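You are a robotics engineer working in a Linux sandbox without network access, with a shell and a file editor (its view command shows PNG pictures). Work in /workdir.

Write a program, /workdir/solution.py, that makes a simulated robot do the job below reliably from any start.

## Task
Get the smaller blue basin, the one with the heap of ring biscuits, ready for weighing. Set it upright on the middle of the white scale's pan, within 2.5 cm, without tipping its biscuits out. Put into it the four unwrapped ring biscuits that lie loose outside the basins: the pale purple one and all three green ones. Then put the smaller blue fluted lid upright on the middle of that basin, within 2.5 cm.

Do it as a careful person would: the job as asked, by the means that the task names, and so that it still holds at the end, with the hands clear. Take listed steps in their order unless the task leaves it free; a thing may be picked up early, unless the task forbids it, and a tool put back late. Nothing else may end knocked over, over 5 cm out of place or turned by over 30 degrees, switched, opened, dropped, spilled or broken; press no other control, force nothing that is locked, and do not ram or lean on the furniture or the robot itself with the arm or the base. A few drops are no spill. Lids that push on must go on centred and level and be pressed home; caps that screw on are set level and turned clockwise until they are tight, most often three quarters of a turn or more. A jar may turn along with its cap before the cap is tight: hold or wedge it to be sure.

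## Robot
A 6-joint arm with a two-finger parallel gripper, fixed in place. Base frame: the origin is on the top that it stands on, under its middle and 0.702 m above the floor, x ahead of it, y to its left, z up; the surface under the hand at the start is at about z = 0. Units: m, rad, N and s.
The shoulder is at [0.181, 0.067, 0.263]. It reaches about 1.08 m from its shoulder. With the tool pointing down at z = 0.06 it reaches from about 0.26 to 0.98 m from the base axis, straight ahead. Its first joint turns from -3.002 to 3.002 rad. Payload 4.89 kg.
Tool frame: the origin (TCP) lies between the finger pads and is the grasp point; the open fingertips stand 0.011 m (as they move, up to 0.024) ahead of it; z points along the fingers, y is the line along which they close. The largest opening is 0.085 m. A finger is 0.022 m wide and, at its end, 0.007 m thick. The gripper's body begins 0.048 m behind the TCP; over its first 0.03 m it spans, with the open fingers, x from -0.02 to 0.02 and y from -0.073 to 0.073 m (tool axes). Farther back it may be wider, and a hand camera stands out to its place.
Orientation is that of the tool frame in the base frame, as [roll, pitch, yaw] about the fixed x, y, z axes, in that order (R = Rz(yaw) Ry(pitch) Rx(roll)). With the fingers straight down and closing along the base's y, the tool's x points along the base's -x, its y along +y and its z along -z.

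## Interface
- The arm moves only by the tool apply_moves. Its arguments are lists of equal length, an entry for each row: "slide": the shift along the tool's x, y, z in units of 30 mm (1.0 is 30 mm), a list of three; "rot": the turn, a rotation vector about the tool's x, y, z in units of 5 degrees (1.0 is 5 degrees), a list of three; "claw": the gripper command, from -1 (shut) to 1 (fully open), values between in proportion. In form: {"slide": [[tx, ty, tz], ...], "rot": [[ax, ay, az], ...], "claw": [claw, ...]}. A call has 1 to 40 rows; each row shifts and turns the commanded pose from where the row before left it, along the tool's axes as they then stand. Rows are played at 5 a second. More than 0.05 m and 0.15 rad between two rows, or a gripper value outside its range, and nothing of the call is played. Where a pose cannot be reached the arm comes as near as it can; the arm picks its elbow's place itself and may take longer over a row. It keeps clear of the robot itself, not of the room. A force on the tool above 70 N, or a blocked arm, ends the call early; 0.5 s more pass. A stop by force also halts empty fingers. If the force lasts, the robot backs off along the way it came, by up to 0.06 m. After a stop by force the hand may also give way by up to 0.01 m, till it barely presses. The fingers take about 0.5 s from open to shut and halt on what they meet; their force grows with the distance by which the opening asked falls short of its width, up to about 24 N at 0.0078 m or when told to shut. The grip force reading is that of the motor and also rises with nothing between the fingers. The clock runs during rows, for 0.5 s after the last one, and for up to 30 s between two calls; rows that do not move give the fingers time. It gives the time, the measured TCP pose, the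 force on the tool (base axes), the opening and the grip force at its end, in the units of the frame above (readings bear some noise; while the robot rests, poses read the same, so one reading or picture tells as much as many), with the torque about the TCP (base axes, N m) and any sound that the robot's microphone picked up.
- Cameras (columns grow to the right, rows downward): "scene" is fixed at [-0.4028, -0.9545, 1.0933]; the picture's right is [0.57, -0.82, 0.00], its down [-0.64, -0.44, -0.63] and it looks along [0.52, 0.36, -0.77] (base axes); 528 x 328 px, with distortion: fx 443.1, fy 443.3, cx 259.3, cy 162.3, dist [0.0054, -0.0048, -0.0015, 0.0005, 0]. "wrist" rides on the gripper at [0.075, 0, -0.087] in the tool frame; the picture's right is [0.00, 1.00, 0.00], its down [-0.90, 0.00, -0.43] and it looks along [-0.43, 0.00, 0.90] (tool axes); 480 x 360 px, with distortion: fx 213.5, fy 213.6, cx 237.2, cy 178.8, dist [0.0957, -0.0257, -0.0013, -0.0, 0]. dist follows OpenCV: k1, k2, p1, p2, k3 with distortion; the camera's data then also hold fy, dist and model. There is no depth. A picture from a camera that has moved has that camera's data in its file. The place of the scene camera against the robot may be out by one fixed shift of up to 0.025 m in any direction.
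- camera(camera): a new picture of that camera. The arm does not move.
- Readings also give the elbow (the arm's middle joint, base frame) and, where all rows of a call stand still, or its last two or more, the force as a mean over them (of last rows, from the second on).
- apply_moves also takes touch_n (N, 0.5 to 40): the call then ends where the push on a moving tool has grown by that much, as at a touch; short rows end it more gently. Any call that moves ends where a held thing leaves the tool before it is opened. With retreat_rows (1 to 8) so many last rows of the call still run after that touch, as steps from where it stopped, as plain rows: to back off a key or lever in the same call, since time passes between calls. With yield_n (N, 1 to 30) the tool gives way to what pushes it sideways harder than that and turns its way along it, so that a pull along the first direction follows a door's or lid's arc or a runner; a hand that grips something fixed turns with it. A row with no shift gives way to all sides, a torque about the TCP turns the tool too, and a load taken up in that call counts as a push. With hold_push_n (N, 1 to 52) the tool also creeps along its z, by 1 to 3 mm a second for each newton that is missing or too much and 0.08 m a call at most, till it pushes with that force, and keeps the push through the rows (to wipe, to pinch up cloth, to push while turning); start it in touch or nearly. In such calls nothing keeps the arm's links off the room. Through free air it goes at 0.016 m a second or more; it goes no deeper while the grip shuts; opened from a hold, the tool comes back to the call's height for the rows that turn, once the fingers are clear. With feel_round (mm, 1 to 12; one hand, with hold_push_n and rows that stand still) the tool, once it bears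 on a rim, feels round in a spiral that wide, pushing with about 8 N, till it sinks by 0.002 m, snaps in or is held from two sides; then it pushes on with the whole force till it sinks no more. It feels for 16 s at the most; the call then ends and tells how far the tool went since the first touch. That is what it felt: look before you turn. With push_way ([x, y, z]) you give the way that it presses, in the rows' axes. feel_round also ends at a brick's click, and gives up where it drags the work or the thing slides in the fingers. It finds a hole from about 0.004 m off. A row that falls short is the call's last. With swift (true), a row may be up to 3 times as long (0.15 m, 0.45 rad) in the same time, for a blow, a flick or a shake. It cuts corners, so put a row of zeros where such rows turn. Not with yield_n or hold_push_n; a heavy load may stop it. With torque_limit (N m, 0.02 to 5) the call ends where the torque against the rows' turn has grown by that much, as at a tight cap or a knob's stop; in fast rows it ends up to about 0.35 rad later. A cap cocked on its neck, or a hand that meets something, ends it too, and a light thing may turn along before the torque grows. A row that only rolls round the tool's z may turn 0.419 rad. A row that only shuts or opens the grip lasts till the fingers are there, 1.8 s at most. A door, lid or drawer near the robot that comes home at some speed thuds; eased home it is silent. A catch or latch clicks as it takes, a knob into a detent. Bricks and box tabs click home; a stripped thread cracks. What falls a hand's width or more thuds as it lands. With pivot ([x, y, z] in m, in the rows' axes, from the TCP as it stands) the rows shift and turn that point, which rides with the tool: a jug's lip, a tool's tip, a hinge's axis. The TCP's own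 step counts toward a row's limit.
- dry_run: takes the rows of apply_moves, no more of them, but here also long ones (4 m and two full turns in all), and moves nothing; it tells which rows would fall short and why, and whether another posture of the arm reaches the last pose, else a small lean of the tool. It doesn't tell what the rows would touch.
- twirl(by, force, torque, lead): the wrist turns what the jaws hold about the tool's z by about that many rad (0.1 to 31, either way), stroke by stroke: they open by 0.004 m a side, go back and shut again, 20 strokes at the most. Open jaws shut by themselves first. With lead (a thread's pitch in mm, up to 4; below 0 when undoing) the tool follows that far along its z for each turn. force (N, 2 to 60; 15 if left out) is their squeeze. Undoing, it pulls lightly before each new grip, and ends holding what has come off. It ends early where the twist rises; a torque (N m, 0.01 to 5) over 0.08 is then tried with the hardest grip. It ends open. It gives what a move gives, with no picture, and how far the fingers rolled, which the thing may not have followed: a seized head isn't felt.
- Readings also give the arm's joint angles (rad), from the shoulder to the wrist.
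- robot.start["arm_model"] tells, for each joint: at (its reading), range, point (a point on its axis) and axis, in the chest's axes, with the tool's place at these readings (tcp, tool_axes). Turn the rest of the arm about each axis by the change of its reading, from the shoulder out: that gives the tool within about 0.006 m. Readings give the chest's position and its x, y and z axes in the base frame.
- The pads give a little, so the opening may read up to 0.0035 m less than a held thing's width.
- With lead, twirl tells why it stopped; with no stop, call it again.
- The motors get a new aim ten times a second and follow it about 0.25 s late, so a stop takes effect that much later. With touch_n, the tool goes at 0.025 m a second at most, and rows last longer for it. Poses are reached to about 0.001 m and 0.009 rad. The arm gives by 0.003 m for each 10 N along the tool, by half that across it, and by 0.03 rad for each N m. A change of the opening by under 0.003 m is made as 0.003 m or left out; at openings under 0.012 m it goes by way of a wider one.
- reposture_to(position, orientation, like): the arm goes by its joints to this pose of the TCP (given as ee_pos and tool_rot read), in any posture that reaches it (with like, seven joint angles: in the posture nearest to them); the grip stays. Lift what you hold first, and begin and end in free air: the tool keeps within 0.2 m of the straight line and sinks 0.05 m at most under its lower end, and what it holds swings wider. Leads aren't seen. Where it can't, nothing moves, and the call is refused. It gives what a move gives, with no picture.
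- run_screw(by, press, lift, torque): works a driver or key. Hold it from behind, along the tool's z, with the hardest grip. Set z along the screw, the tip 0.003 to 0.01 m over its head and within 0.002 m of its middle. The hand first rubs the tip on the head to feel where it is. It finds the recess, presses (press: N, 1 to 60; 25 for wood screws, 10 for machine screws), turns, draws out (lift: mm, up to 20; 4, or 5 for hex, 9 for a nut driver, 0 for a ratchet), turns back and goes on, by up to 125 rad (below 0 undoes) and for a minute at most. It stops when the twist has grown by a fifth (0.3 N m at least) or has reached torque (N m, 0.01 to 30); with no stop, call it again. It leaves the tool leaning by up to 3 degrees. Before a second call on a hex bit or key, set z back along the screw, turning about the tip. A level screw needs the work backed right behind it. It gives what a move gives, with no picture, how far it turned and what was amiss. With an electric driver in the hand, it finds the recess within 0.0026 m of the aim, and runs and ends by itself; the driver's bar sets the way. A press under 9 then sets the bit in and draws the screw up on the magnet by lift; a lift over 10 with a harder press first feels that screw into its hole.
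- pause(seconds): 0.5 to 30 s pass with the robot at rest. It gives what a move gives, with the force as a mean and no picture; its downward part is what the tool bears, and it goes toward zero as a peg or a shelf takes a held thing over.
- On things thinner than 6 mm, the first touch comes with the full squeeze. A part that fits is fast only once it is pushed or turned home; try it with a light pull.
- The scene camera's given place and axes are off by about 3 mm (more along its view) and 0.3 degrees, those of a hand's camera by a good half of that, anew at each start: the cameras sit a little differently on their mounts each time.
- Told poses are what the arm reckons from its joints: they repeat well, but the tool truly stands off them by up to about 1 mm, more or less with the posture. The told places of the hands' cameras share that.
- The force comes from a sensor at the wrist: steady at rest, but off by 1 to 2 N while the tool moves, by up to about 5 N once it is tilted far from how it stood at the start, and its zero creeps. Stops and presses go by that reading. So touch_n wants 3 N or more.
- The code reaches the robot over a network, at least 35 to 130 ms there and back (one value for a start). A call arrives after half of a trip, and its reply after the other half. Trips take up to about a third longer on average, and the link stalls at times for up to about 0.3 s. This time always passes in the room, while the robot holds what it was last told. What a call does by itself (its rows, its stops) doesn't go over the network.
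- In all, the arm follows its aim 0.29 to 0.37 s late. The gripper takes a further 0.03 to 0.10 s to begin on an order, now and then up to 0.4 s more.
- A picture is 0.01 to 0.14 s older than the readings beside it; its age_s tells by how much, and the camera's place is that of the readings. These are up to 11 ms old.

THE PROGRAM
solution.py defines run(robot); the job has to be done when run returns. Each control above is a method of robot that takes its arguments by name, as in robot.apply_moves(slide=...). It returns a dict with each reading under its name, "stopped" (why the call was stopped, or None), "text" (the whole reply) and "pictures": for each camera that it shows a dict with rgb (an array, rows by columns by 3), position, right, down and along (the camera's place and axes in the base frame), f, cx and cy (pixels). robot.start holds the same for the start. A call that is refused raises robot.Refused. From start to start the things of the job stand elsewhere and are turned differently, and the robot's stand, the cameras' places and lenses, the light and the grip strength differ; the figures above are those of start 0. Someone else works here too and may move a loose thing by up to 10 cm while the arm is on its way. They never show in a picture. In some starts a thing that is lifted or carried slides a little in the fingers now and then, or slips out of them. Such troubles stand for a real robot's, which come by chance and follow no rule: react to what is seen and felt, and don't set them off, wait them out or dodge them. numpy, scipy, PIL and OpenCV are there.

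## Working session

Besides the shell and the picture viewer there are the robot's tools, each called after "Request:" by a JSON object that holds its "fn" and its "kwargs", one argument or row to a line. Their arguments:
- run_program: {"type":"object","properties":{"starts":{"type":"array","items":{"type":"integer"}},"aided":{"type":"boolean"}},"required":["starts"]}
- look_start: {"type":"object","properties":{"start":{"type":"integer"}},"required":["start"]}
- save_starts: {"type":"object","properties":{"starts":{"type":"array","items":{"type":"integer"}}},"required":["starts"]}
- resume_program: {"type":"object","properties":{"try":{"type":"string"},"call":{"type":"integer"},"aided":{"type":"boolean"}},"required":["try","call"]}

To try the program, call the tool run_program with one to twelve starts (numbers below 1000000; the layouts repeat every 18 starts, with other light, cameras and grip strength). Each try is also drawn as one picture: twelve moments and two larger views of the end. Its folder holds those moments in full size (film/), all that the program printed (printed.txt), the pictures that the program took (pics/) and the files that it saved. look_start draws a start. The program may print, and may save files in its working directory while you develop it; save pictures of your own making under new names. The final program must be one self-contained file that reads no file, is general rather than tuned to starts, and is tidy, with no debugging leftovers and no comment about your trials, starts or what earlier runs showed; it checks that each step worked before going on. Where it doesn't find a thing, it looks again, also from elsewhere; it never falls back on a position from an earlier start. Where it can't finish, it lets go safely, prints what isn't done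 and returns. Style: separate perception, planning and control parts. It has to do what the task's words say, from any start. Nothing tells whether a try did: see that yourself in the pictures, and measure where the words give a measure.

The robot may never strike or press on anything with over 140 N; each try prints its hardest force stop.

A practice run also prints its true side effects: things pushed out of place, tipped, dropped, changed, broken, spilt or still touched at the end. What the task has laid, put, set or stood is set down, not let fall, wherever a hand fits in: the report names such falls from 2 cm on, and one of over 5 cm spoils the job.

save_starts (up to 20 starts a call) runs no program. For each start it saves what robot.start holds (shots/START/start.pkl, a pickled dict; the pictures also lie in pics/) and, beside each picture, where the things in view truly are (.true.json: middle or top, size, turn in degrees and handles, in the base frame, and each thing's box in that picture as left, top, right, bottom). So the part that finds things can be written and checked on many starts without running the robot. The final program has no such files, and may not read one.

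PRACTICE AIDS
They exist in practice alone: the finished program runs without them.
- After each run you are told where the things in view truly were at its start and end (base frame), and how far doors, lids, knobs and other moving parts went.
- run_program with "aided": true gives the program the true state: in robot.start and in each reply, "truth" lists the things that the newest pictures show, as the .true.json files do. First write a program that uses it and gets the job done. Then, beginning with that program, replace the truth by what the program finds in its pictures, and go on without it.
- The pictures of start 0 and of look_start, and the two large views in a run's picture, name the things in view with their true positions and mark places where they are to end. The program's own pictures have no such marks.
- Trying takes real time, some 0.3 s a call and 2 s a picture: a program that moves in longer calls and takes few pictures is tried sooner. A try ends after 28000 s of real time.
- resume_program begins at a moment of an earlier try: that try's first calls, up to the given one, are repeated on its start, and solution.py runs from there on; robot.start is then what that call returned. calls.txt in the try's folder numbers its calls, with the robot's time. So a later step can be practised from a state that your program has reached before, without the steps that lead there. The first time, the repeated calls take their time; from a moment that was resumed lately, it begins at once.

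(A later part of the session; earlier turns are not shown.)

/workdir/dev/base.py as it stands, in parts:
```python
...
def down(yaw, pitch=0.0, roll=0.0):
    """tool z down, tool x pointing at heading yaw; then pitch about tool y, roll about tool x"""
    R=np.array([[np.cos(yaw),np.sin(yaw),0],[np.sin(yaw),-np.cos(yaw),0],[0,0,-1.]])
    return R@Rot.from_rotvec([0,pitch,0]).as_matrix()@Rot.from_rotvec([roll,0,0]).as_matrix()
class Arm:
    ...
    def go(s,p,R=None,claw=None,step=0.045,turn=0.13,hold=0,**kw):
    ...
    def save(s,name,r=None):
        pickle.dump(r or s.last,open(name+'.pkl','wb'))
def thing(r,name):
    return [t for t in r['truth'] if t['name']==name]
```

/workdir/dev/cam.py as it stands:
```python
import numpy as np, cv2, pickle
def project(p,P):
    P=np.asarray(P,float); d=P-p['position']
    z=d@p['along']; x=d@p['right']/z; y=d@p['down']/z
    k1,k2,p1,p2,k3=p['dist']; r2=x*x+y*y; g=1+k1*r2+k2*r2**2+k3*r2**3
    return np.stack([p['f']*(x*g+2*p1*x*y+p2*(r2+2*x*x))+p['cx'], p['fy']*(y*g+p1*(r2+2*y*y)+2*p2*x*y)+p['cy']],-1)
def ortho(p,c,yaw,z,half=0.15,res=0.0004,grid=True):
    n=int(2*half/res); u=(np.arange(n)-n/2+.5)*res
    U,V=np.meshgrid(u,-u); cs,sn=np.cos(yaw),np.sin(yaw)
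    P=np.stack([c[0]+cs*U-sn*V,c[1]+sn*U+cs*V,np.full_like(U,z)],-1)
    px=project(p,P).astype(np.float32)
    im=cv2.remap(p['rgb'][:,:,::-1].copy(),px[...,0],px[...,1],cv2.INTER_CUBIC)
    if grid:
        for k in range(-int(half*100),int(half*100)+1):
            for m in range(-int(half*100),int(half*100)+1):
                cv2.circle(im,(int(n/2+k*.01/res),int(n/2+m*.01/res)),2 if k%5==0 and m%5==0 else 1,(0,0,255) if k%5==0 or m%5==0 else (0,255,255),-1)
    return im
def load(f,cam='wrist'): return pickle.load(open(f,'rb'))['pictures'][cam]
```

```bash
cd /workdir; cat dev/base.py > solution.py; cat >> solution.py <<'EOF'
def run(robot):
    a=Arm(robot)
    T=robot.start['truth']
    b=thing(robot.start,'small serving basin')[0]; c=np.array(b['centre']); y=np.radians(b['yaw']-180)
    def room(x,yy,z=0): return np.array([c[0]+np.cos(y)*x-np.sin(y)*yy,c[1]+np.sin(y)*x+np.cos(y)*yy,z])
    k=0
    def shot():
        nonlocal k
        r=a.last; cc=robot.camera(camera='wrist')
        cc['ee_pos']=r['ee_pos']; cc['tool_rot']=r['tool_rot']; cc['q']=r['joint angles']
        a.save(f'v{k}',cc); k+=1
    def view(target,dist,pitch,base=0.05,dy=0):
        yaw=np.arctan2(target[1],target[0]-0.06)+np.pi+dy
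        R=down(yaw,pitch)
        along=R@np.array([-0.43,0,0.903]); cam=np.array(target)-along*dist
        p=cam-R@np.array([0.075,0,-0.087])
        a.go(p,R,hold=1); shot()
        if base: a.go(p+R[:,1]*base,R,hold=1); shot()
    P=np.radians(25.4)
    view(room(-0.15,-0.42),0.50,0.2)
    view(room(0.05,-0.05),0.50,0.2)
    view(room(0.38,0.0),0.40,-0.1)
    view(room(0.42,0.0),0.25,-0.1,0.04)
    view(room(0.12,-0.6),0.35,-0.2,0)
    view(room(0.12,-0.6),0.20,-0.3,0)
EOF
```

```text
(no output)
```

Request:
{"fn": "run_program", "kwargs": {
  "starts": [17,7,12,15],
  "aided": true
}}

```text
start 17: the program ran to its end; ended at 21 s after 20 calls; force stops 0; side effects: none; picture: runs/005_start17/film.png
truly, at the start (base frame, m): small serving basin middle [0.414, -0.442, 0.034], turned 135.0 degrees; scale pan top [0.195, -0.836, 0.043], turned 16.0 degrees; ring biscuit middle [0.526, -0.502, 0.007], turned 136.0 degrees; ring biscuit middle [0.687, -0.593, 0.008], turned 130.0 degrees; ring biscuit middle [0.004, -0.689, 0.014], turned 103.0 degrees; ring biscuit middle [0.472, -0.569, 0.008], turned -54.0 degrees; small fluted lid middle [0.371, -0.766, 0.028], turned 132.0 degrees; ring biscuit middle [0.455, -0.439, 0.025], turned 81.0 degrees; ring biscuit middle [0.464, -0.424, 0.011], turned 129.0 degrees; ring biscuit middle [0.412, -0.465, 0.03], turned 149.0 degrees; ring biscuit middle [0.43, -0.45, 0.017], turned -118.0 degrees; ring biscuit middle [0.384, -0.439, 0.026], turned -145.0 degrees; ring biscuit middle [0.404, -0.433, 0.011], turned -74.0 degrees; ring biscuit middle [0.37, -0.448, 0.011], turned 32.0 degrees; ring biscuit middle [0.396, -0.488, 0.011], turned -28.0 degrees; ring biscuit middle [0.352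, -0.462, 0.019], turned -38.0 degrees
truly, at the end (base frame, m): small serving basin middle [0.414, -0.442, 0.034], turned 135.0 degrees; scale pan top [0.195, -0.836, 0.043], turned 16.0 degrees; ring biscuit middle [0.526, -0.502, 0.007], turned 136.0 degrees; ring biscuit middle [0.687, -0.593, 0.008], turned 130.0 degrees; ring biscuit middle [0.004, -0.689, 0.014], turned 103.0 degrees; ring biscuit middle [0.472, -0.569, 0.008], turned -54.0 degrees; small fluted lid middle [0.371, -0.766, 0.028], turned 132.0 degrees; ring biscuit packet middle [0.069, -0.96, 0.015], turned 144.0 degrees; ring biscuit packet middle [0.019, -0.962, 0.023], turned -172.0 degrees; wallet flap middle [0.044, -0.843, 0.026], turned to -0.0 degrees (shut 0.0, open 175.0); ring biscuit packet middle [-0.003, -0.927, 0.023], turned 173.0 degrees; ring biscuit packet middle [0.081, -1.001, 0.026], turned -171.0 degrees; leather wallet middle [0.04, -0.846, 0.013], turned 132.0 degrees; scale power key middle [0.17, -0.938, 0.033], slid to -0.0 (shut 0.0, open 0.002); paper receipt middle [0.042, -0.812, 0.019], its own corners [[0.083, -0.794, 0.019], [0.052, -0.769, 0.019], [0.001, -0.83, 0.019], [0.031, -0.856, 0.019]], 100% lying open; four-ring packet middle [-0.041, -0.976, 0.03], turned 156.0 degrees
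truly, parts that move: wallet flap turns from 0 (shut) to 175 (open) degrees: -0 at the start, -0 to -0 on the way, -0 at the end; scale power key slides from 0 (shut) to 2 (open) mm: -0 at the start, -0 to -0 on the way, -0 at the end
go [ 0.016  -0.5683  0.385 ] -> [0.015, -0.5683, 0.3844] [3.136, -0.205, 1.494] F [0.0, 0.5, 0.4] T [-0.1, 0.0, 0.0] gap 0.0852 0.1 None []
go [ 0.0658 -0.5722  0.385 ] -> [0.0656, -0.5721, 0.3844] [3.138, -0.202, 1.496] F [-0.9, 0.1, 0.5] T [-0.06, -0.12, -0.02] gap 0.0852 0.0 None []
go [ 0.3772 -0.4594  0.385 ] -> [0.3771, -0.4595, 0.3845] [-3.142, -0.204, 2.175] F [0.1, 0.2, 0.1] T [-0.06, 0.01, 0.0] gap 0.0852 0.0 None []
go [ 0.4183 -0.431   0.385 ] -> [0.4177, -0.4308, 0.3847] [3.14, -0.204, 2.175] F [0.1, 0.0, -0.4] T [-0.01, 0.03, 0.0] gap 0.0852 0.1 None []
go [ 0.6011 -0.6175  0.2631] -> [0.6003, -0.6177, 0.2629] [-3.142, 0.096, 2.288] F [-0.4, 0.0, 0.0] T [0.0, -0.07, 0.01] gap 0.0852 0.0 None []
go [ 0.6387 -0.5846  0.2631] -> [0.6383, -0.5842, 0.2626] [-3.14, 0.098, 2.288] F [-0.3, 0.0, -0.1] T [0.01, -0.07, 0.0] gap 0.0852 0.1 None []
go [ 0.6805 -0.7043  0.1348] -> [0.6799, -0.7042, 0.1344] [3.141, 0.099, 2.297] F [-0.7, -0.1, 0.2] T [0.03, -0.11, 0.02] gap 0.0852 0.0 None []
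go [ 0.7105 -0.6779  0.1348] -> [0.7104, -0.6779, 0.135] [3.141, 0.101, 2.298] F [-0.8, -0.1, 0.0] T [0.01, -0.13, 0.01] gap 0.0852 0.1 None []
go [ 0.0728 -0.8316  0.2095] -> [0.0725, -0.8317, 0.2087] [3.138, 0.204, 1.59] F [-0.3, 0.2, -0.3] T [0.0, -0.05, 0.0] gap 0.0852 0.1 None []
go [ 0.074  -0.913   0.0862] -> [0.0741, -0.9134, 0.0853] [-3.142, 0.3, 1.59] F [-0.9, -0.1, -0.3] T [0.01, -0.13, 0.04] gap 0.0852 0.1 None []

start 7: the program ran to its end; ended at 23 s after 20 calls; force stops 0; side effects: none; picture: runs/005_start7/film.png
truly, at the start (base frame, m): small serving basin middle [0.355, -0.019, 0.034], turned -180.0 degrees; scale pan top [0.479, -0.453, 0.043], turned 61.0 degrees; ring biscuit middle [0.5, -0.03, 0.007], turned 180.0 degrees; ring biscuit middle [0.534, 0.061, 0.008], turned -91.0 degrees; ring biscuit middle [0.243, -0.568, 0.014], turned 71.0 degrees; ring biscuit middle [0.478, 0.162, 0.008], turned -86.0 degrees; small fluted lid middle [0.553, -0.28, 0.028], turned 177.0 degrees; lid middle [0.82, 0.08, 0.059], turned -90.0 degrees; ring biscuit middle [0.382, 0.012, 0.025], turned 126.0 degrees; ring biscuit middle [0.378, 0.028, 0.011], turned 174.0 degrees; ring biscuit middle [0.37, -0.038, 0.03], turned -166.0 degrees; ring biscuit middle [0.372, -0.015, 0.017], turned -73.0 degrees
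truly, at the end (base frame, m): small serving basin middle [0.355, -0.019, 0.034], turned -180.0 degrees; scale pan top [0.479, -0.453, 0.043], turned 61.0 degrees; ring biscuit middle [0.5, -0.03, 0.007], turned 180.0 degrees; ring biscuit middle [0.534, 0.061, 0.008], turned -91.0 degrees; ring biscuit middle [0.478, 0.162, 0.008], turned -86.0 degrees; small fluted lid middle [0.553, -0.28, 0.028], turned 177.0 degrees; ring biscuit packet middle [0.478, -0.63, 0.015], turned -171.0 degrees; wallet flap middle [0.377, -0.565, 0.026], turned to -0.0 degrees (shut 0.0, open 175.0); ring biscuit packet middle [0.444, -0.667, 0.023], turned -127.0 degrees; scale power key middle [0.533, -0.543, 0.033], slid to -0.0 (shut 0.0, open 0.002); ring biscuit packet middle [0.515, -0.651, 0.026], turned -126.0 degrees; ring biscuit packet middle [0.404, -0.658, 0.023], turned -142.0 degrees; leather wallet middle [0.377, -0.569, 0.013], turned 177.0 degrees; paper receipt middle [0.354, -0.545, 0.019], its own corners [[0.37, -0.503, 0.019], [0.331, -0.507, 0.019], [0.338, -0.586, 0.019], [0.377, -0.583, 0.019]], 100% lying open; digital scale middle [0.493, -0.461, 0.024], turned 61.0 degrees; ring biscuit packet middle [0.48, -0.721, 0.029], turned -146.0 degrees
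truly, parts that move: wallet flap turns from 0 (shut) to 175 (open) degrees: -0 at the start, -0 to -0 on the way, -0 at the end; scale power key slides from 0 (shut) to 2 (open) mm: -0 at the start, -0 to -0 on the way, -0 at the end
go [ 0.1847 -0.3775  0.385 ] -> [0.1839, -0.3769, 0.3843] [3.136, -0.197, 1.888] F [0.3, 0.0, -0.2] T [0.02, 0.03, -0.03] gap 0.0852 0.1 None []
go [ 0.2322 -0.3618  0.385 ] -> [0.2317, -0.3614, 0.3846] [3.141, -0.197, 1.889] F [0.1, -0.1, -0.3] T [0.03, 0.0, -0.02] gap 0.0852 0.1 None []
go [ 0.3415 -0.0563  0.385 ] -> [0.3412, -0.056, 0.3849] [-3.14, -0.201, 2.943] F [0.5, -0.3, 0.0] T [0.05, 0.06, -0.01] gap 0.0852 0.1 None []
go [ 0.3513 -0.0073  0.385 ] -> [0.3513, -0.0072, 0.3847] [3.141, -0.201, 2.941] F [0.4, -0.3, 0.2] T [0.06, 0.03, -0.01] gap 0.0852 0.1 None []
go [ 0.6112 -0.0155  0.2631] -> [0.6114, -0.0155, 0.2632] [3.14, 0.098, 3.11] F [-0.3, 0.1, -0.3] T [-0.03, -0.08, -0.02] gap 0.0852 0.0 None []
go [0.6126 0.0345 0.2631] -> [0.6124, 0.034, 0.2635] [-3.141, 0.099, 3.111] F [-0.2, -0.1, -0.4] T [0.01, -0.05, -0.02] gap 0.0852 0.1 None []
go [ 0.7288 -0.0178  0.1348] -> [0.7292, -0.0181, 0.1351] [3.14, 0.099, 3.111] F [-0.1, 0.0, -0.3] T [-0.03, -0.03, -0.02] gap 0.0852 0.0 None []
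go [0.7299 0.0222 0.1348] -> [0.7303, 0.0223, 0.1352] [-3.141, 0.099, 3.111] F [-0.4, -0.3, -0.4] T [0.03, -0.08, 0.0] gap 0.0852 0.1 None []
go [ 0.4085 -0.5197  0.2095] -> [0.4081, -0.52, 0.2089] [3.138, 0.194, 2.162] F [-0.2, 0.2, -0.2] T [-0.05, 0.0, 0.01] gap 0.0852 0.0 None []
go [ 0.4537 -0.5873  0.0862] -> [0.4537, -0.5871, 0.0853] [-3.14, 0.297, 2.163] F [-0.3, -0.1, -0.2] T [-0.03, -0.03, 0.02] gap 0.0852 0.0 None []

start 12: the program ran to its end; ended at 22 s after 20 calls; force stops 0; side effects: none; picture: runs/005_start12/film.png
truly, at the start (base frame, m): small serving basin middle [0.379, -0.406, 0.034], turned 135.0 degrees; scale pan top [0.16, -0.8, 0.043], turned 16.0 degrees; ring biscuit middle [0.573, -0.364, 0.007], turned 44.0 degrees; ring biscuit middle [0.667, -0.753, 0.008], turned 114.0 degrees; ring biscuit middle [0.21, -0.497, 0.014], turned -89.0 degrees; ring biscuit middle [0.521, -0.462, 0.008], turned -122.0 degrees; small fluted lid middle [0.335, -0.73, 0.028], turned 132.0 degrees; ring biscuit middle [0.376, -0.429, 0.03], turned 149.0 degrees; ring biscuit middle [0.42, -0.403, 0.025], turned 81.0 degrees; ring biscuit middle [0.394, -0.415, 0.017], turned -118.0 degrees; ring biscuit middle [0.349, -0.404, 0.026], turned -145.0 degrees; ring biscuit middle [0.428, -0.388, 0.011], turned 129.0 degrees; ring biscuit middle [0.361, -0.452, 0.011], turned -28.0 degrees; ring biscuit middle [0.369, -0.397, 0.011], turned -74.0 degrees; ring biscuit middle [0.317, -0.427, 0.019], turned -38.0 degrees; ring biscuit middle [0.335, -0.412, 0.011], turned 32.0 degrees
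truly, at the end (base frame, m): small serving basin middle [0.379, -0.406, 0.034], turned 135.0 degrees; scale pan top [0.16, -0.8, 0.043], turned 16.0 degrees; ring biscuit middle [0.573, -0.364, 0.007], turned 44.0 degrees; ring biscuit middle [0.667, -0.753, 0.008], turned 114.0 degrees; ring biscuit middle [0.21, -0.497, 0.014], turned -89.0 degrees; ring biscuit middle [0.521, -0.462, 0.008], turned -122.0 degrees; small fluted lid middle [0.335, -0.73, 0.028], turned 132.0 degrees; ring biscuit packet middle [0.034, -0.925, 0.015], turned 144.0 degrees; wallet flap middle [0.009, -0.807, 0.026], turned to -0.0 degrees (shut 0.0, open 175.0); ring biscuit packet middle [-0.016, -0.927, 0.023], turned -172.0 degrees; ring biscuit packet middle [-0.038, -0.892, 0.023], turned 173.0 degrees; leather wallet middle [0.005, -0.81, 0.013], turned 132.0 degrees; ring biscuit packet middle [0.045, -0.965, 0.026], turned -171.0 degrees; scale power key middle [0.135, -0.902, 0.033], slid to -0.0 (shut 0.0, open 0.002); paper receipt middle [0.007, -0.777, 0.019], its own corners [[0.048, -0.759, 0.019], [0.017, -0.733, 0.019], [-0.035, -0.795, 0.019], [-0.004, -0.82, 0.019]], 100% lying open; four-ring packet middle [-0.076, -0.94, 0.03], turned 156.0 degrees
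truly, parts that move: wallet flap turns from 0 (shut) to 175 (open) degrees: -0 at the start, -0 to -0 on the way, -0 at the end; scale power key slides from 0 (shut) to 2 (open) mm: -0 at the start, -0 to -0 on the way, -0 at the end
go [-0.015  -0.5328  0.385 ] -> [-0.015, -0.5329, 0.3849] [-3.142, -0.199, 1.433] F [-0.4, -1.3, 0.9] T [0.16, -0.06, -0.01] gap 0.0851 0.1 None []
go [ 0.0345 -0.5397  0.385 ] -> [0.034, -0.54, 0.3849] [3.14, -0.201, 1.433] F [-0.2, -1.7, 0.6] T [0.21, -0.02, 0.01] gap 0.0851 0.1 None []
go [ 0.343  -0.4229  0.385 ] -> [0.3431, -0.4226, 0.3846] [-3.14, -0.197, 2.162] F [0.0, -0.4, 0.5] T [0.04, -0.03, 0.0] gap 0.0851 0.1 None []
go [ 0.3845 -0.3951  0.385 ] -> [0.3843, -0.3949, 0.3847] [-3.14, -0.197, 2.161] F [-0.7, -0.6, 0.5] T [0.06, -0.13, -0.02] gap 0.0851 0.0 None []
go [ 0.5663 -0.5813  0.2631] -> [0.5657, -0.581, 0.2632] [3.14, 0.099, 2.288] F [-0.5, 0.2, -0.4] T [-0.04, -0.07, 0.0] gap 0.0851 0.0 None []
go [ 0.604  -0.5484  0.2631] -> [0.6035, -0.5487, 0.2632] [-3.142, 0.101, 2.288] F [-0.4, -0.3, -0.2] T [0.03, -0.07, 0.0] gap 0.0851 0.1 None []
go [ 0.6455 -0.6682  0.1348] -> [0.6448, -0.6679, 0.1347] [3.14, 0.101, 2.288] F [-0.4, 0.0, -0.5] T [-0.02, -0.05, -0.01] gap 0.0851 0.1 None []
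go [ 0.6756 -0.6419  0.1348] -> [0.6753, -0.642, 0.1349] [-3.142, 0.101, 2.288] F [-0.1, -0.3, -0.4] T [0.03, -0.01, 0.0] gap 0.0851 0.0 None []
go [ 0.0423 -0.7956  0.2095] -> [0.0414, -0.7958, 0.2088] [3.135, 0.199, 1.55] F [0.2, 0.9, -0.8] T [-0.16, 0.05, -0.01] gap 0.0851 0.0 None []
go [ 0.0404 -0.877   0.0862] -> [0.0404, -0.8763, 0.0852] [-3.14, 0.298, 1.553] F [-0.1, 1.0, -1.1] T [-0.2, 0.0, 0.0] gap 0.0851 0.0 None []

start 15: the program ran to its end; ended at 22 s after 20 calls; force stops 0; side effects: none; picture: runs/005_start15/film.png
truly, at the start (base frame, m): small serving basin middle [0.343, -0.371, 0.034], turned 135.0 degrees; scale pan top [0.124, -0.765, 0.043], turned 16.0 degrees; ring biscuit middle [0.434, -0.45, 0.007], turned 165.0 degrees; ring biscuit middle [0.631, -0.441, 0.008], turned 122.0 degrees; ring biscuit middle [0.103, -0.338, 0.014], turned 128.0 degrees; ring biscuit middle [0.448, -0.24, 0.008], turned -54.0 degrees; small fluted lid middle [0.3, -0.695, 0.028], turned 132.0 degrees; rubber scrap middle [0.129, -0.602, 0.008], turned 135.0 degrees; ring biscuit middle [0.281, -0.392, 0.019], turned -38.0 degrees; crumpled film bag middle [0.06, -0.389, 0.008], its own corners [[0.051, -0.322, 0.008], [-0.004, -0.366, 0.009], [0.066, -0.452, 0.007], [0.12, -0.408, 0.007]], 100% lying open; ring biscuit middle [0.341, -0.394, 0.03], turned 149.0 degrees; ring biscuit middle [0.313, -0.369, 0.026], turned -145.0 degrees; ring biscuit middle [0.325, -0.417, 0.011], turned -28.0 degrees; ring biscuit middle [0.3, -0.377, 0.011], turned 32.0 degrees; four-ring packet middle [0.371, -0.587, 0.012], turned 128.0 degrees; ring biscuit middle [0.359, -0.38, 0.017], turned -118.0 degrees
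truly, at the end (base frame, m): small serving basin middle [0.343, -0.371, 0.034], turned 135.0 degrees; scale pan top [0.124, -0.765, 0.043], turned 16.0 degrees; ring biscuit middle [0.434, -0.45, 0.007], turned 165.0 degrees; ring biscuit middle [0.631, -0.441, 0.008], turned 122.0 degrees; ring biscuit middle [0.103, -0.338, 0.014], turned 128.0 degrees; ring biscuit middle [0.448, -0.24, 0.008], turned -54.0 degrees; small fluted lid middle [0.3, -0.695, 0.028], turned 132.0 degrees; scale power key middle [0.1, -0.867, 0.033], slid to -0.0 (shut 0.0, open 0.002); ring biscuit packet middle [-0.002, -0.889, 0.015], turned 144.0 degrees; digital scale middle [0.129, -0.78, 0.024], turned 16.0 degrees; ring biscuit packet middle [0.01, -0.93, 0.026], turned -171.0 degrees; wallet flap middle [-0.027, -0.772, 0.026], turned to -0.0 degrees (shut 0.0, open 175.0); leather wallet middle [-0.03, -0.775, 0.013], turned 132.0 degrees; ring biscuit packet middle [-0.051, -0.891, 0.023], turned -172.0 degrees; paper receipt middle [-0.029, -0.742, 0.019], its own corners [[0.012, -0.724, 0.019], [-0.018, -0.698, 0.019], [-0.07, -0.759, 0.019], [-0.039, -0.785, 0.019]], 100% lying open; ring biscuit packet middle [-0.073, -0.857, 0.023], turned 173.0 degrees
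truly, parts that move: wallet flap turns from 0 (shut) to 175 (open) degrees: -0 at the start, -0 to -0 on the way, -0 at the end; scale power key slides from 0 (shut) to 2 (open) mm: -0 at the start, -0 to -0 on the way, -0 at the end; scale tare key slides from 0 (shut) to 2 (open) mm: -0 at the start, -0 to -0 on the way, -0 at the end
go [-0.0465 -0.4986  0.385 ] -> [-0.0339, -0.4983, 0.3834] [3.131, -0.19, 1.466] F [0.3, -0.6, -0.1] T [0.1, 0.03, 0.01] gap 0.0852 0.1 None []
go [ 0.0024 -0.509   0.385 ] -> [0.0161, -0.5044, 0.3842] [3.131, -0.19, 1.466] F [-0.4, 0.1, 0.1] T [-0.02, -0.08, -0.01] gap 0.0852 0.0 None []
go [ 0.308  -0.3872  0.385 ] -> [0.3076, -0.3513, 0.3852] [-3.142, -0.185, 2.239] F [-0.6, -0.5, 0.1] T [0.07, -0.1, -0.01] gap 0.0852 0.0 None []
go [ 0.3501 -0.3602  0.385 ] -> [0.3467, -0.3205, 0.3853] [-3.142, -0.185, 2.239] F [0.1, -0.1, 0.2] T [0.02, 0.0, 0.01] gap 0.0852 0.1 None []
go [ 0.5308 -0.5459  0.2631] -> [0.5461, -0.4881, 0.2661] [-3.14, 0.116, 2.384] F [1.6, 0.8, -0.3] T [-0.13, 0.22, -0.01] gap 0.0852 0.0 None []
go [ 0.5687 -0.5132  0.2631] -> [0.5801, -0.4523, 0.2662] [-3.14, 0.116, 2.384] F [-0.1, 0.8, -0.1] T [-0.12, -0.03, 0.0] gap 0.0852 0.0 None []
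go [ 0.6097 -0.6331  0.1348] -> [0.6342, -0.5686, 0.1387] [-3.14, 0.116, 2.384] F [0.4, 0.4, -0.4] T [-0.06, 0.06, 0.0] gap 0.0852 0.0 None []
go [ 0.6399 -0.6069  0.1348] -> [0.6617, -0.5394, 0.1388] [-3.14, 0.116, 2.384] F [0.3, -0.3, -0.8] T [0.02, 0.02, 0.01] gap 0.0852 0.1 None []
go [ 0.0112 -0.7609  0.2095] -> [0.0514, -0.7562, 0.211] [3.133, 0.206, 1.611] F [1.0, 1.0, -0.8] T [-0.14, 0.14, -0.03] gap 0.0852 0.1 None []
go [ 0.006  -0.842   0.0862] -> [0.0564, -0.8381, 0.0882] [3.137, 0.307, 1.606] F [0.7, 0.6, -0.6] T [-0.1, 0.09, -0.02] gap 0.0852 0.0 None []
```

```bash
ls /workdir/runs
```

```text
002_start0
003_start0
004_start0
005_start12
005_start15
005_start17
005_start7
```

```bash
cd /workdir; python3 -c "
import pickle
print(pickle.load(open('runs/005_start15/v0.pkl','rb'))['q'],pickle.load(open('runs/005_start12/v0.pkl','rb'))['q'])"; cat > dev/stereo.py <<'EOF'
import sys; sys.path.insert(0,'dev')
from cam import *
import time
def rect(p,Rm,f=213.,W=480,H=360):
    u,v=np.meshgrid(np.arange(W)-W/2+.5,np.arange(H)-H/2+.5)
    d=np.stack([u/f,v/f,np.ones_like(u)],-1)@Rm
    px=project(p,p['position']+d).astype(np.float32)
    return cv2.remap(p['rgb'],px[...,0],px[...,1],cv2.INTER_LINEAR),d
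def stereo(a,b):
    x=b['position']-a['position']; B=np.linalg.norm(x); x=x/B
    z=a['along']-x*(a['along']@x); z/=np.linalg.norm(z); Rm=np.array([x,np.cross(z,x),z])
    L,d=rect(a,Rm); R,_=rect(b,Rm)
    N=96
    pad=lambda im: cv2.copyMakeBorder(im,0,0,N,0,cv2.BORDER_CONSTANT)
    m=cv2.StereoSGBM_create(0,N,7,P1=8*3*49,P2=48*3*49,disp12MaxDiff=1,preFilterCap=31,uniquenessRatio=15,speckleWindowSize=150,speckleRange=1,mode=cv2.STEREO_SGBM_MODE_HH)
    D=m.compute(pad(L),pad(R))[:,N:]/16.
    P=a['position']+d*(213.*B/np.maximum(D,1e-3))[...,None]
    P[D<3]=np.nan
    return L,P
if __name__=='__main__':
    rows=[]
    for s,k in [(17,0),(7,0),(12,2),(12,4),(15,6),(15,0)]:
        a,b=load(f'runs/005_start{s}/v{k}.pkl'),load(f'runs/005_start{s}/v{k+1}.pkl')
        t=time.time(); L,P=stereo(a,b); print(time.time()-t)
        Z=P[...,2]; c=cv2.applyColorMap(np.clip(np.nan_to_num((Z+0.03)/0.33*255),0,255).astype(np.uint8),cv2.COLORMAP_TURBO); c[np.isnan(Z)]=0
        rows.append(np.hstack([L[:,:,::-1],c]))
    cv2.imwrite('view/a.png',np.hstack([np.vstack(rows[:3]),np.vstack(rows[3:])]))
EOF
python3 dev/stereo.py
```

```text
[-2.0, 0.115, 0.0, 1.574, 1.504, 1.62, -0.318] [-1.941, 0.195, 0.0, 1.475, 1.475, 1.616, -0.229]
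0.18750476837158203
0.17511773109436035
0.16785311698913574
0.17047548294067383
0.16513490676879883
0.16961097717285156
```

View /workdir/view/a.png

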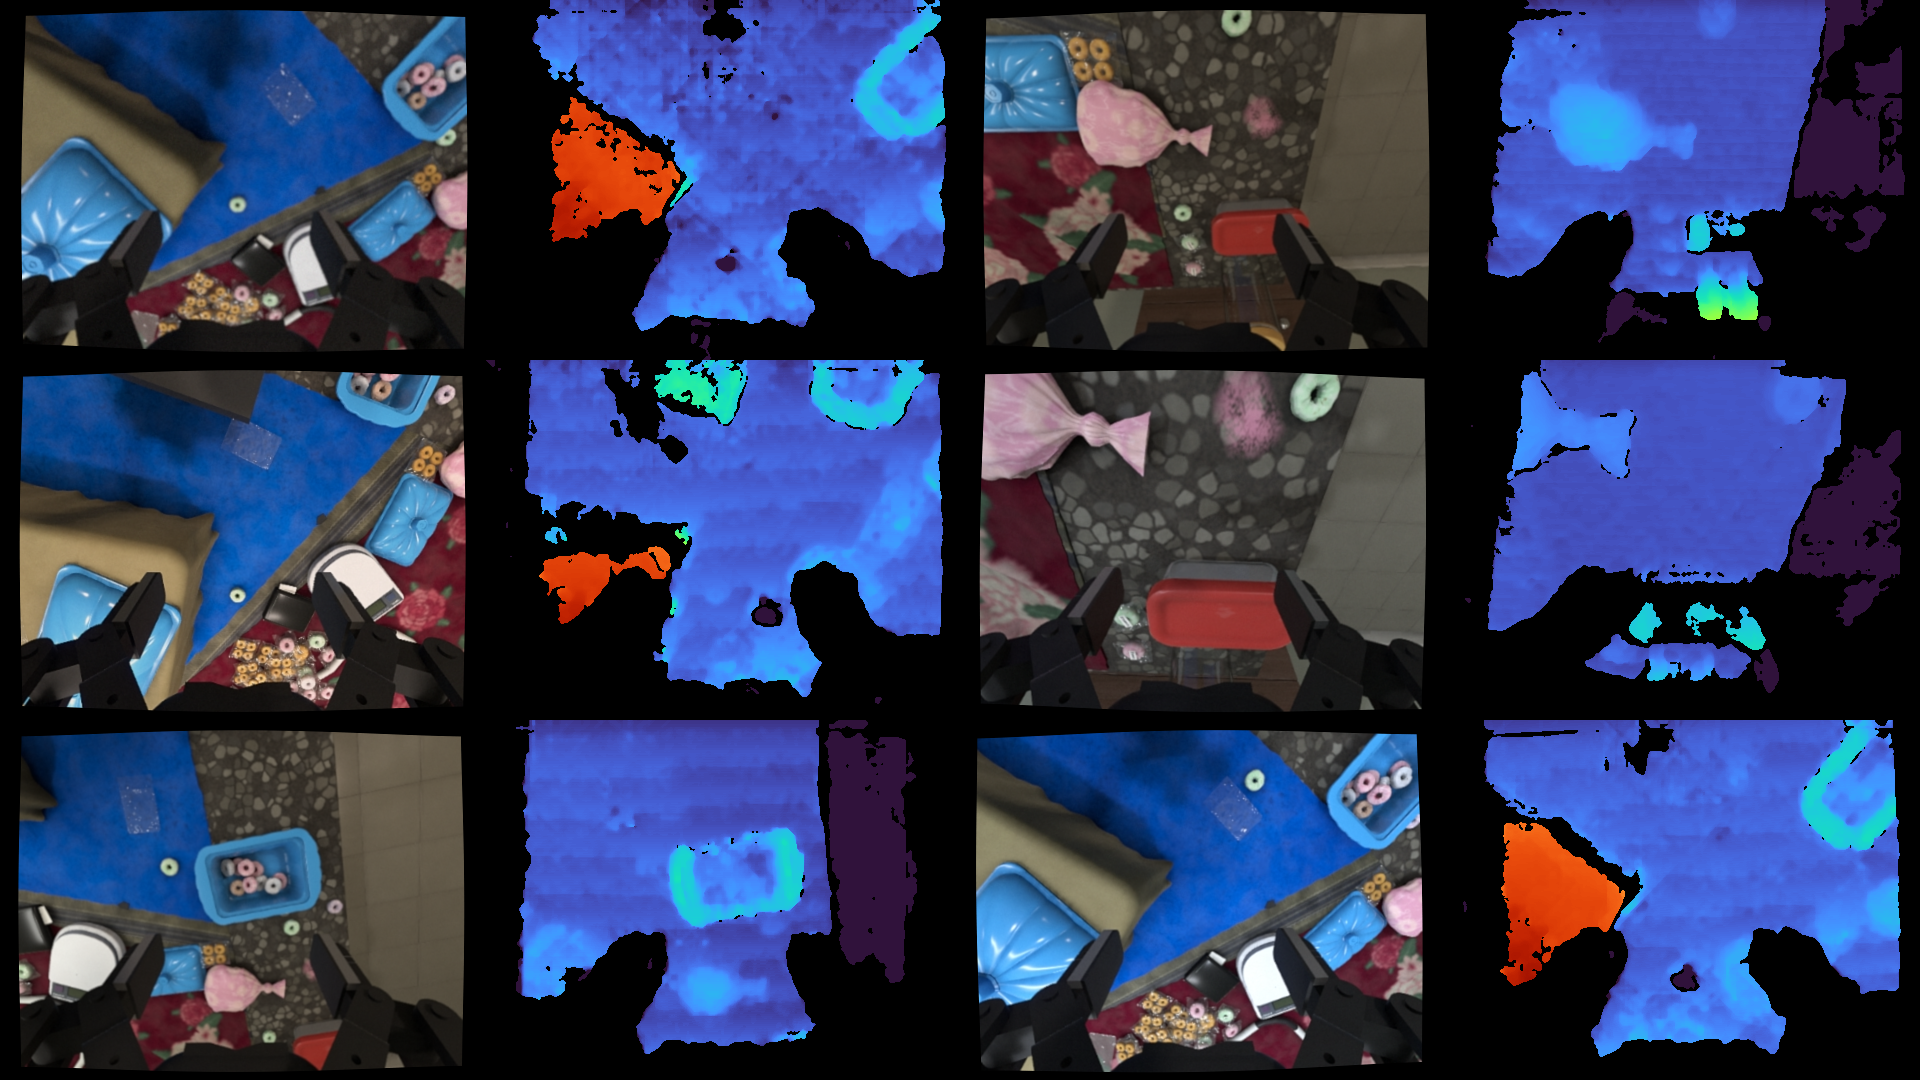

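```bash
cd /workdir; python3 -c "
import sys; sys.path.insert(0,'dev')
from cam import *
ims=[]
for s in (17,7,12,15):
    for k in (8,9):
        im=load(f'runs/005_start{s}/v{k}.pkl')['rgb'][:,:,::-1]
        ims.append(cv2.resize(im[90:290,130:350],(440,400),interpolation=cv2.INTER_CUBIC))
for s in (17,7,12,15):
    im=load(f'runs/005_start{s}/v5.pkl')['rgb'][:,:,::-1]
    ims.append(cv2.resize(im[90:290,130:350],(440,400),interpolation=cv2.INTER_CUBIC))
cv2.imwrite('view/a.png',np.vstack([np.hstack(ims[i:i+4]) for i in (0,4,8)]))
"
```

```text
(no output)
```

View /workdir/view/a.png

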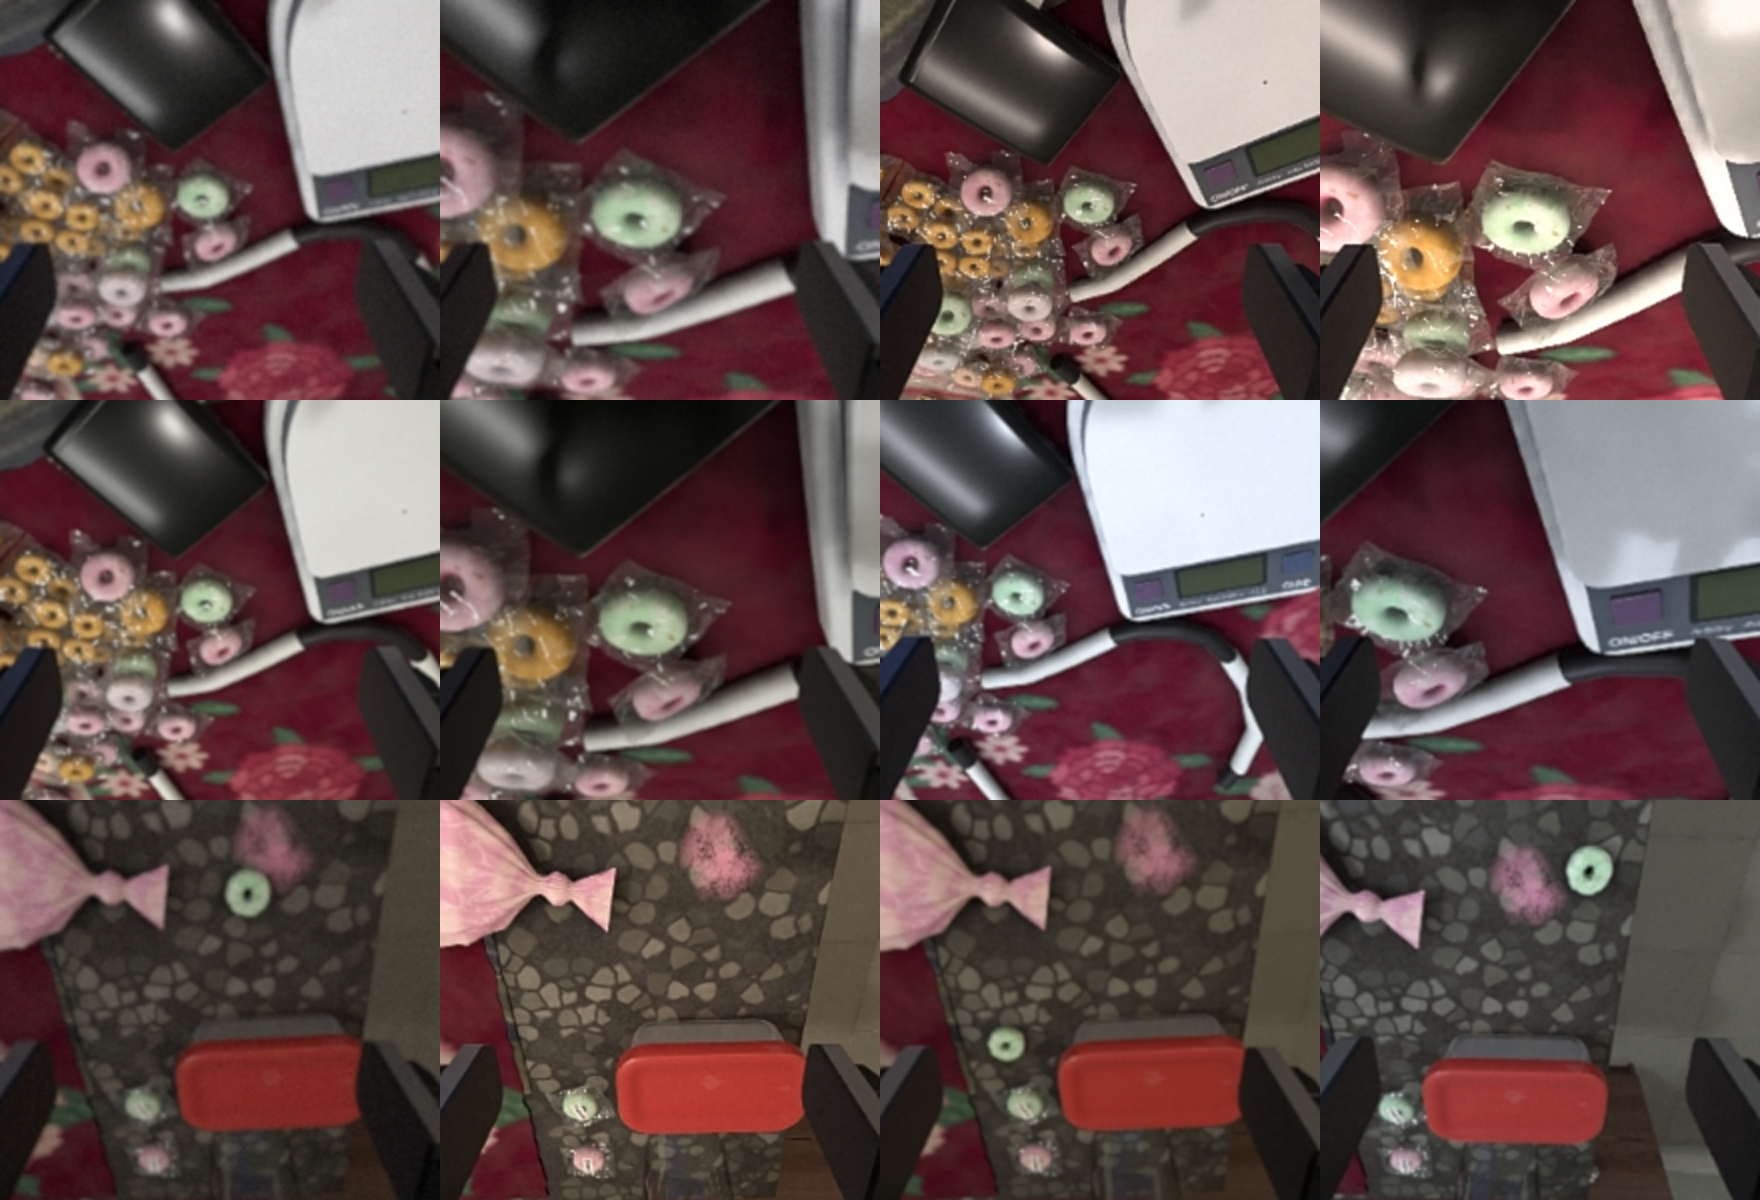

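```bash
cd /workdir; cat dev/base.py > solution.py; cat >> solution.py <<'EOF'
def claw(g): return g/0.0425-1
def ahead(g): return 0.011+np.sqrt(0.05715**2-(0.0376-(0.085-g)/2)**2)-0.043
def run(robot):
    a=Arm(robot); k=0
    def see(name,near=None,cam='wrist'):
        nonlocal k
        c=robot.camera(camera=cam); c['ee_pos']=a.last['ee_pos']; c['tool_rot']=a.last['tool_rot']; a.save(f'v{k}',c); k+=1
        ts=thing(c,name)
        if not ts: print('   none',name); return None
        t=min(ts,key=lambda t:np.linalg.norm(np.array(t['centre'])-(near if near is not None else 0)))
        print('   SEE',k-1,name,t['centre'],t['yaw'],t['tilt'],t['foot_top_z']); return t
    # basin to scale
    t=thing(robot.start,'small serving basin')[0]; c=np.array(t['centre']); y=np.radians(t['yaw'])
    u=np.array([np.cos(y),np.sin(y),0]); R=down(y+np.pi/2,0,np.radians(8.5))
    p=c+u*0.0685; p[2]=0.0605
    a.go(p-R[:,2]*0.08,R,claw=claw(0.042)); a.go(p,R,step=0.02,touch_n=6); a.go(p,R,claw=-1,hold=2)
    a.go(p+[0,0,0.07],R,step=0.015,hold=2); see('small serving basin')
    pan=thing(robot.start,'scale pan')[0]; y2=np.radians(pan['yaw']+180); u2=np.array([np.cos(y2),np.sin(y2),0])
    R2=down(y2+np.pi/2,0,np.radians(8.5)); p2=np.array(pan['top'])+u2*0.0685+[0,0,0.0605]
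    a.go(p2+[0,0,0.027]-u2*0.13,R2,step=0.03,turn=0.08,hold=2); see('small serving basin')
    a.go(p2+[0,0,0.027],R2,step=0.03,turn=0.08,hold=2); see('small serving basin')
    r=a.go(p2-[0,0,0.01],R2,step=0.003,touch_n=3.5); print(r['text']); see('small serving basin')
    a.go(a.p,a.R,claw=claw(0.042),hold=3); a.go(a.p-a.R[:,2]*0.08,a.R); see('small serving basin')
    # biscuits
    for th,g in [(0,0.033),(15,0.0),(30,0.0),(38,0.030)]:
        b=see('ring biscuit',np.array([0.478,-0.485,0]),'scene'); c=np.array(b['centre']); th=np.radians(th)
        R=down(np.radians(130),th); off=0.006*np.sin(th)/0.5 if th<0.52 else 0.006
        low=R[:,0]*np.sign(-R[2,0]) if th else R[:,0]
        bb=(0.0075-0.002-(0.011-off)*np.sin(th))/np.cos(th)
        p=c-low*off+R[:,2]*(bb-ahead(0.036)); p[2]-=0.0005
        a.go([a.p[0],a.p[1],0.16],a.R); a.go(p-R[:,2]*0.07+[0,0,0.06],R,claw=claw(0.06)); a.go(p-R[:,2]*0.07,R); see('ring biscuit',c)
        a.go(p,R,step=0.02,touch_n=5); a.go(p,R,claw=claw(g),hold=3); a.go(p+[0,0,0.05],R); see('ring biscuit',c)
        a.go(p+[0,0,0.001],R,step=0.02); a.go(a.p,R,claw=claw(0.06),hold=2); a.go(p-R[:,2]*0.07,R)
    # lid
    t=thing(robot.start,'small fluted lid')[0]; c=np.array(t['centre']); y=np.radians(t['yaw']); R=down(y)
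    p=np.array([c[0],c[1],0.05])
    a.go([a.p[0],a.p[1],0.16],a.R); a.go(p+[0,0,0.11],R,claw=claw(0.045)); see('small fluted lid')
    a.go(p+[0,0,0.025],R); r=a.go(p,R,step=0.003,touch_n=3.5); print(r['text'])
    p=a.p+[0,0,0.003]; a.go(p,R); a.go(p,R,claw=-1,hold=2); see('small fluted lid')
    a.go(p+[0,0,0.045],R,step=0.01); see('small fluted lid')
    a.go(p+[0.015,0.005,0.055],R,step=0.01); a.go(p+[0.015,0.005,0.13],R,step=0.02); l=see('small fluted lid')
    b=see('small serving basin',None,'scene')
    dy=np.radians((b['yaw']-l['yaw']+90)%180-90); Rz=Rot.from_rotvec([0,0,dy]).as_matrix()
    q=np.array(b['centre'])-Rz@(np.array(l['centre'])-a.p); q[2]=a.p[2]
    a.go(q,Rz@R,step=0.02,hold=2); see('small fluted lid')
    r=a.go(q-[0,0,0.05],a.R,step=0.002,touch_n=3.5); see('small fluted lid')
    a.go(a.p,a.R,claw=claw(0.05),hold=2); a.go(a.p+[0,0,0.1],a.R); see('small fluted lid'); see('small serving basin')
EOF
```

```text
(no output)
```

Request:
{"fn": "run_program", "kwargs": {
  "starts": [0],
  "aided": true
}}

```text
start 0: the program ran to its end; ended at 103 s after 84 calls; force stops 1, the hardest at 70 N; side effects: biscuit broken; biscuit broken; picture: runs/006_start0/film.png
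truly, at the start (base frame, m): small serving basin middle [0.379, -0.406, 0.034], turned 135.0 degrees; scale pan top [0.16, -0.8, 0.043], turned 16.0 degrees; ring biscuit middle [0.578, -0.38, 0.007], turned -92.0 degrees; ring biscuit middle [0.674, -0.535, 0.008], turned -13.0 degrees; ring biscuit middle [0.187, -0.581, 0.014], turned 149.0 degrees; ring biscuit middle [0.478, -0.485, 0.008], turned 17.0 degrees; small fluted lid middle [0.335, -0.73, 0.028], turned 132.0 degrees; ring biscuit middle [0.42, -0.403, 0.025], turned 81.0 degrees; ring biscuit middle [0.376, -0.429, 0.03], turned 149.0 degrees; ring biscuit middle [0.394, -0.415, 0.017], turned -118.0 degrees; ring biscuit middle [0.349, -0.404, 0.026], turned -145.0 degrees; ring biscuit middle [0.428, -0.388, 0.011], turned 129.0 degrees; ring biscuit middle [0.369, -0.397, 0.011], turned -74.0 degrees; ring biscuit middle [0.361, -0.452, 0.011], turned -28.0 degrees; ring biscuit middle [0.317, -0.427, 0.019], turned -38.0 degrees; ring biscuit middle [0.335, -0.412, 0.011], turned 32.0 degrees
truly, at the end (base frame, m): small serving basin middle [0.282, -0.679, 0.054], turned -138.0 degrees; scale pan top [0.16, -0.8, 0.043], turned 16.0 degrees; ring biscuit middle [-7.212, -3.111, -60.695], turned -93.0 degrees; ring biscuit middle [0.674, -0.535, 0.008], turned -13.0 degrees; ring biscuit middle [0.187, -0.581, 0.014], turned 149.0 degrees; ring biscuit middle [-20.648, 10.324, -60.694], turned 20.0 degrees; small fluted lid middle [0.356, -0.749, 0.028], turned 136.0 degrees; ring biscuit middle [0.3, -0.746, 0.044], turned 70.0 degrees; ring biscuit middle [0.317, -0.713, 0.042], turned 63.0 degrees; ring biscuit middle [0.275, -0.72, 0.036], turned 119.0 degrees; ring biscuit middle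 [0.291, -0.688, 0.033], turned -129.0 degrees; ring biscuit middle [0.304, -0.651, 0.036], turned 178.0 degrees; ring biscuit middle [0.329, -0.679, 0.038], turned -63.0 degrees; ring biscuit middle [0.246, -0.689, 0.026], turned -34.0 degrees; ring biscuit middle [0.281, -0.644, 0.024], turned -120.0 degrees; ring biscuit middle [0.225, -0.661, 0.018], turned 57.0 degrees
ce: [-0.1, 0.3, 2.2]
wrist_torque: [-0.02, 0.0, -0.01]
finger_gap: 0.0456
finger_force: 0.1
joint angles: [-1.382, 0.86, 0.0, 1.192, 2.054, 1.573, -0.546]
elbow: [0.1271, -0.3151, 0.5401]
joints allow a turn about the tool's z of: [3.491, -2.443]
chest position: [0.0, 0.0, 0.2628]
chest axes: [[1.0, 0.0, 0.0], [0.0, 1.0, -0.0001], [0.0, 0.0001, 1.0]]
stops so far: 1, the hardest at 70 N
stopped in row 3: the force on the tool changed by as much as was asked; the commanded pose now lies on the row's line, as far along as the tool got
go [ 0.3351 -0.7316  0.1194] -> [0.335, -0.7315, 0.1187] [-3.14, -0.002, 2.306] F [-0.6, 0.1, 0.1] T [0.0, -0.04, -0.03] gap 0.0453 0.0 None []
go [ 0.3351 -0.7316  0.1194] -> [0.3348, -0.7312, 0.12] [-3.14, 0.002, 2.305] F [-0.5, 0.0, 2.4] T [0.0, -0.08, -0.01] gap 0.0 14.1 None []
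   SEE 18 small fluted lid [0.348, -0.74, 0.027] 136.0 0 [0.006, 0.049]
go [ 0.3351 -0.7316  0.1644] -> [0.3352, -0.7302, 0.1431] [-3.14, 0.0, 2.305] F [0.0, 0.4, 0.2] T [-0.06, -0.01, -0.02] gap 0.0 16.9 stopped in row 3: the held thing left the tool; the commanded pose is now the measured one []
   SEE 19 small fluted lid [0.356, -0.749, 0.028] 136.0 0 [0.006, 0.049]
go [ 0.3501 -0.7266  0.1744] -> [0.3496, -0.7266, 0.1747] [-3.14, 0.0, 2.305] F [-0.4, -0.1, -1.1] T [0.0, -0.05, -0.01] gap 0.0 17.5 None []
go [ 0.3501 -0.7266  0.2494] -> [0.3498, -0.7267, 0.2496] [-3.14, 0.0, 2.305] F [-0.5, 0.0, -0.4] T [0.0, -0.07, -0.02] gap 0.0 17.9 None []
   SEE 20 small fluted lid [0.356, -0.749, 0.028] 136.0 0 [0.006, 0.049]
   SEE 21 small serving basin [0.282, -0.679, 0.054] -138.0 13 [-0.007, 0.116]
go [ 0.2592 -0.6833  0.2494] -> [0.2594, -0.6835, 0.2496] [-3.14, 0.0, -2.477] F [0.1, -0.3, -0.2] T [0.07, 0.0, 0.0] gap 0.0 17.3 None []
   SEE 22 small fluted lid [0.356, -0.749, 0.028] 136.0 0 [0.006, 0.049]
go [ 0.2592 -0.6833  0.1994] -> [0.2593, -0.6831, 0.1991] [-3.14, 0.0, -2.477] F [-0.1, 0.3, -0.1] T [-0.05, -0.01, -0.01] gap 0.0 17.5 None []
   SEE 23 small fluted lid [0.356, -0.749, 0.028] 136.0 0 [0.006, 0.049]
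go [ 0.2592 -0.6833  0.1994] -> [0.2593, -0.683, 0.1991] [-3.14, 0.0, -2.477] F [-0.2, 0.2, -0.2] T [-0.03, -0.03, 0.01] gap 0.0496 0.0 None []
go [ 0.2592 -0.6833  0.2994] -> [0.259, -0.6831, 0.2996] [-3.14, 0.0, -2.477] F [-0.4, 0.3, -1.0] T [-0.05, -0.07, -0.01] gap 0.0496 0.1 None []
   SEE 24 small fluted lid [0.356, -0.749, 0.028] 136.0 0 [0.006, 0.049]
   SEE 25 small serving basin [0.282, -0.679, 0.054] -138.0 13 [-0.007, 0.116]
```

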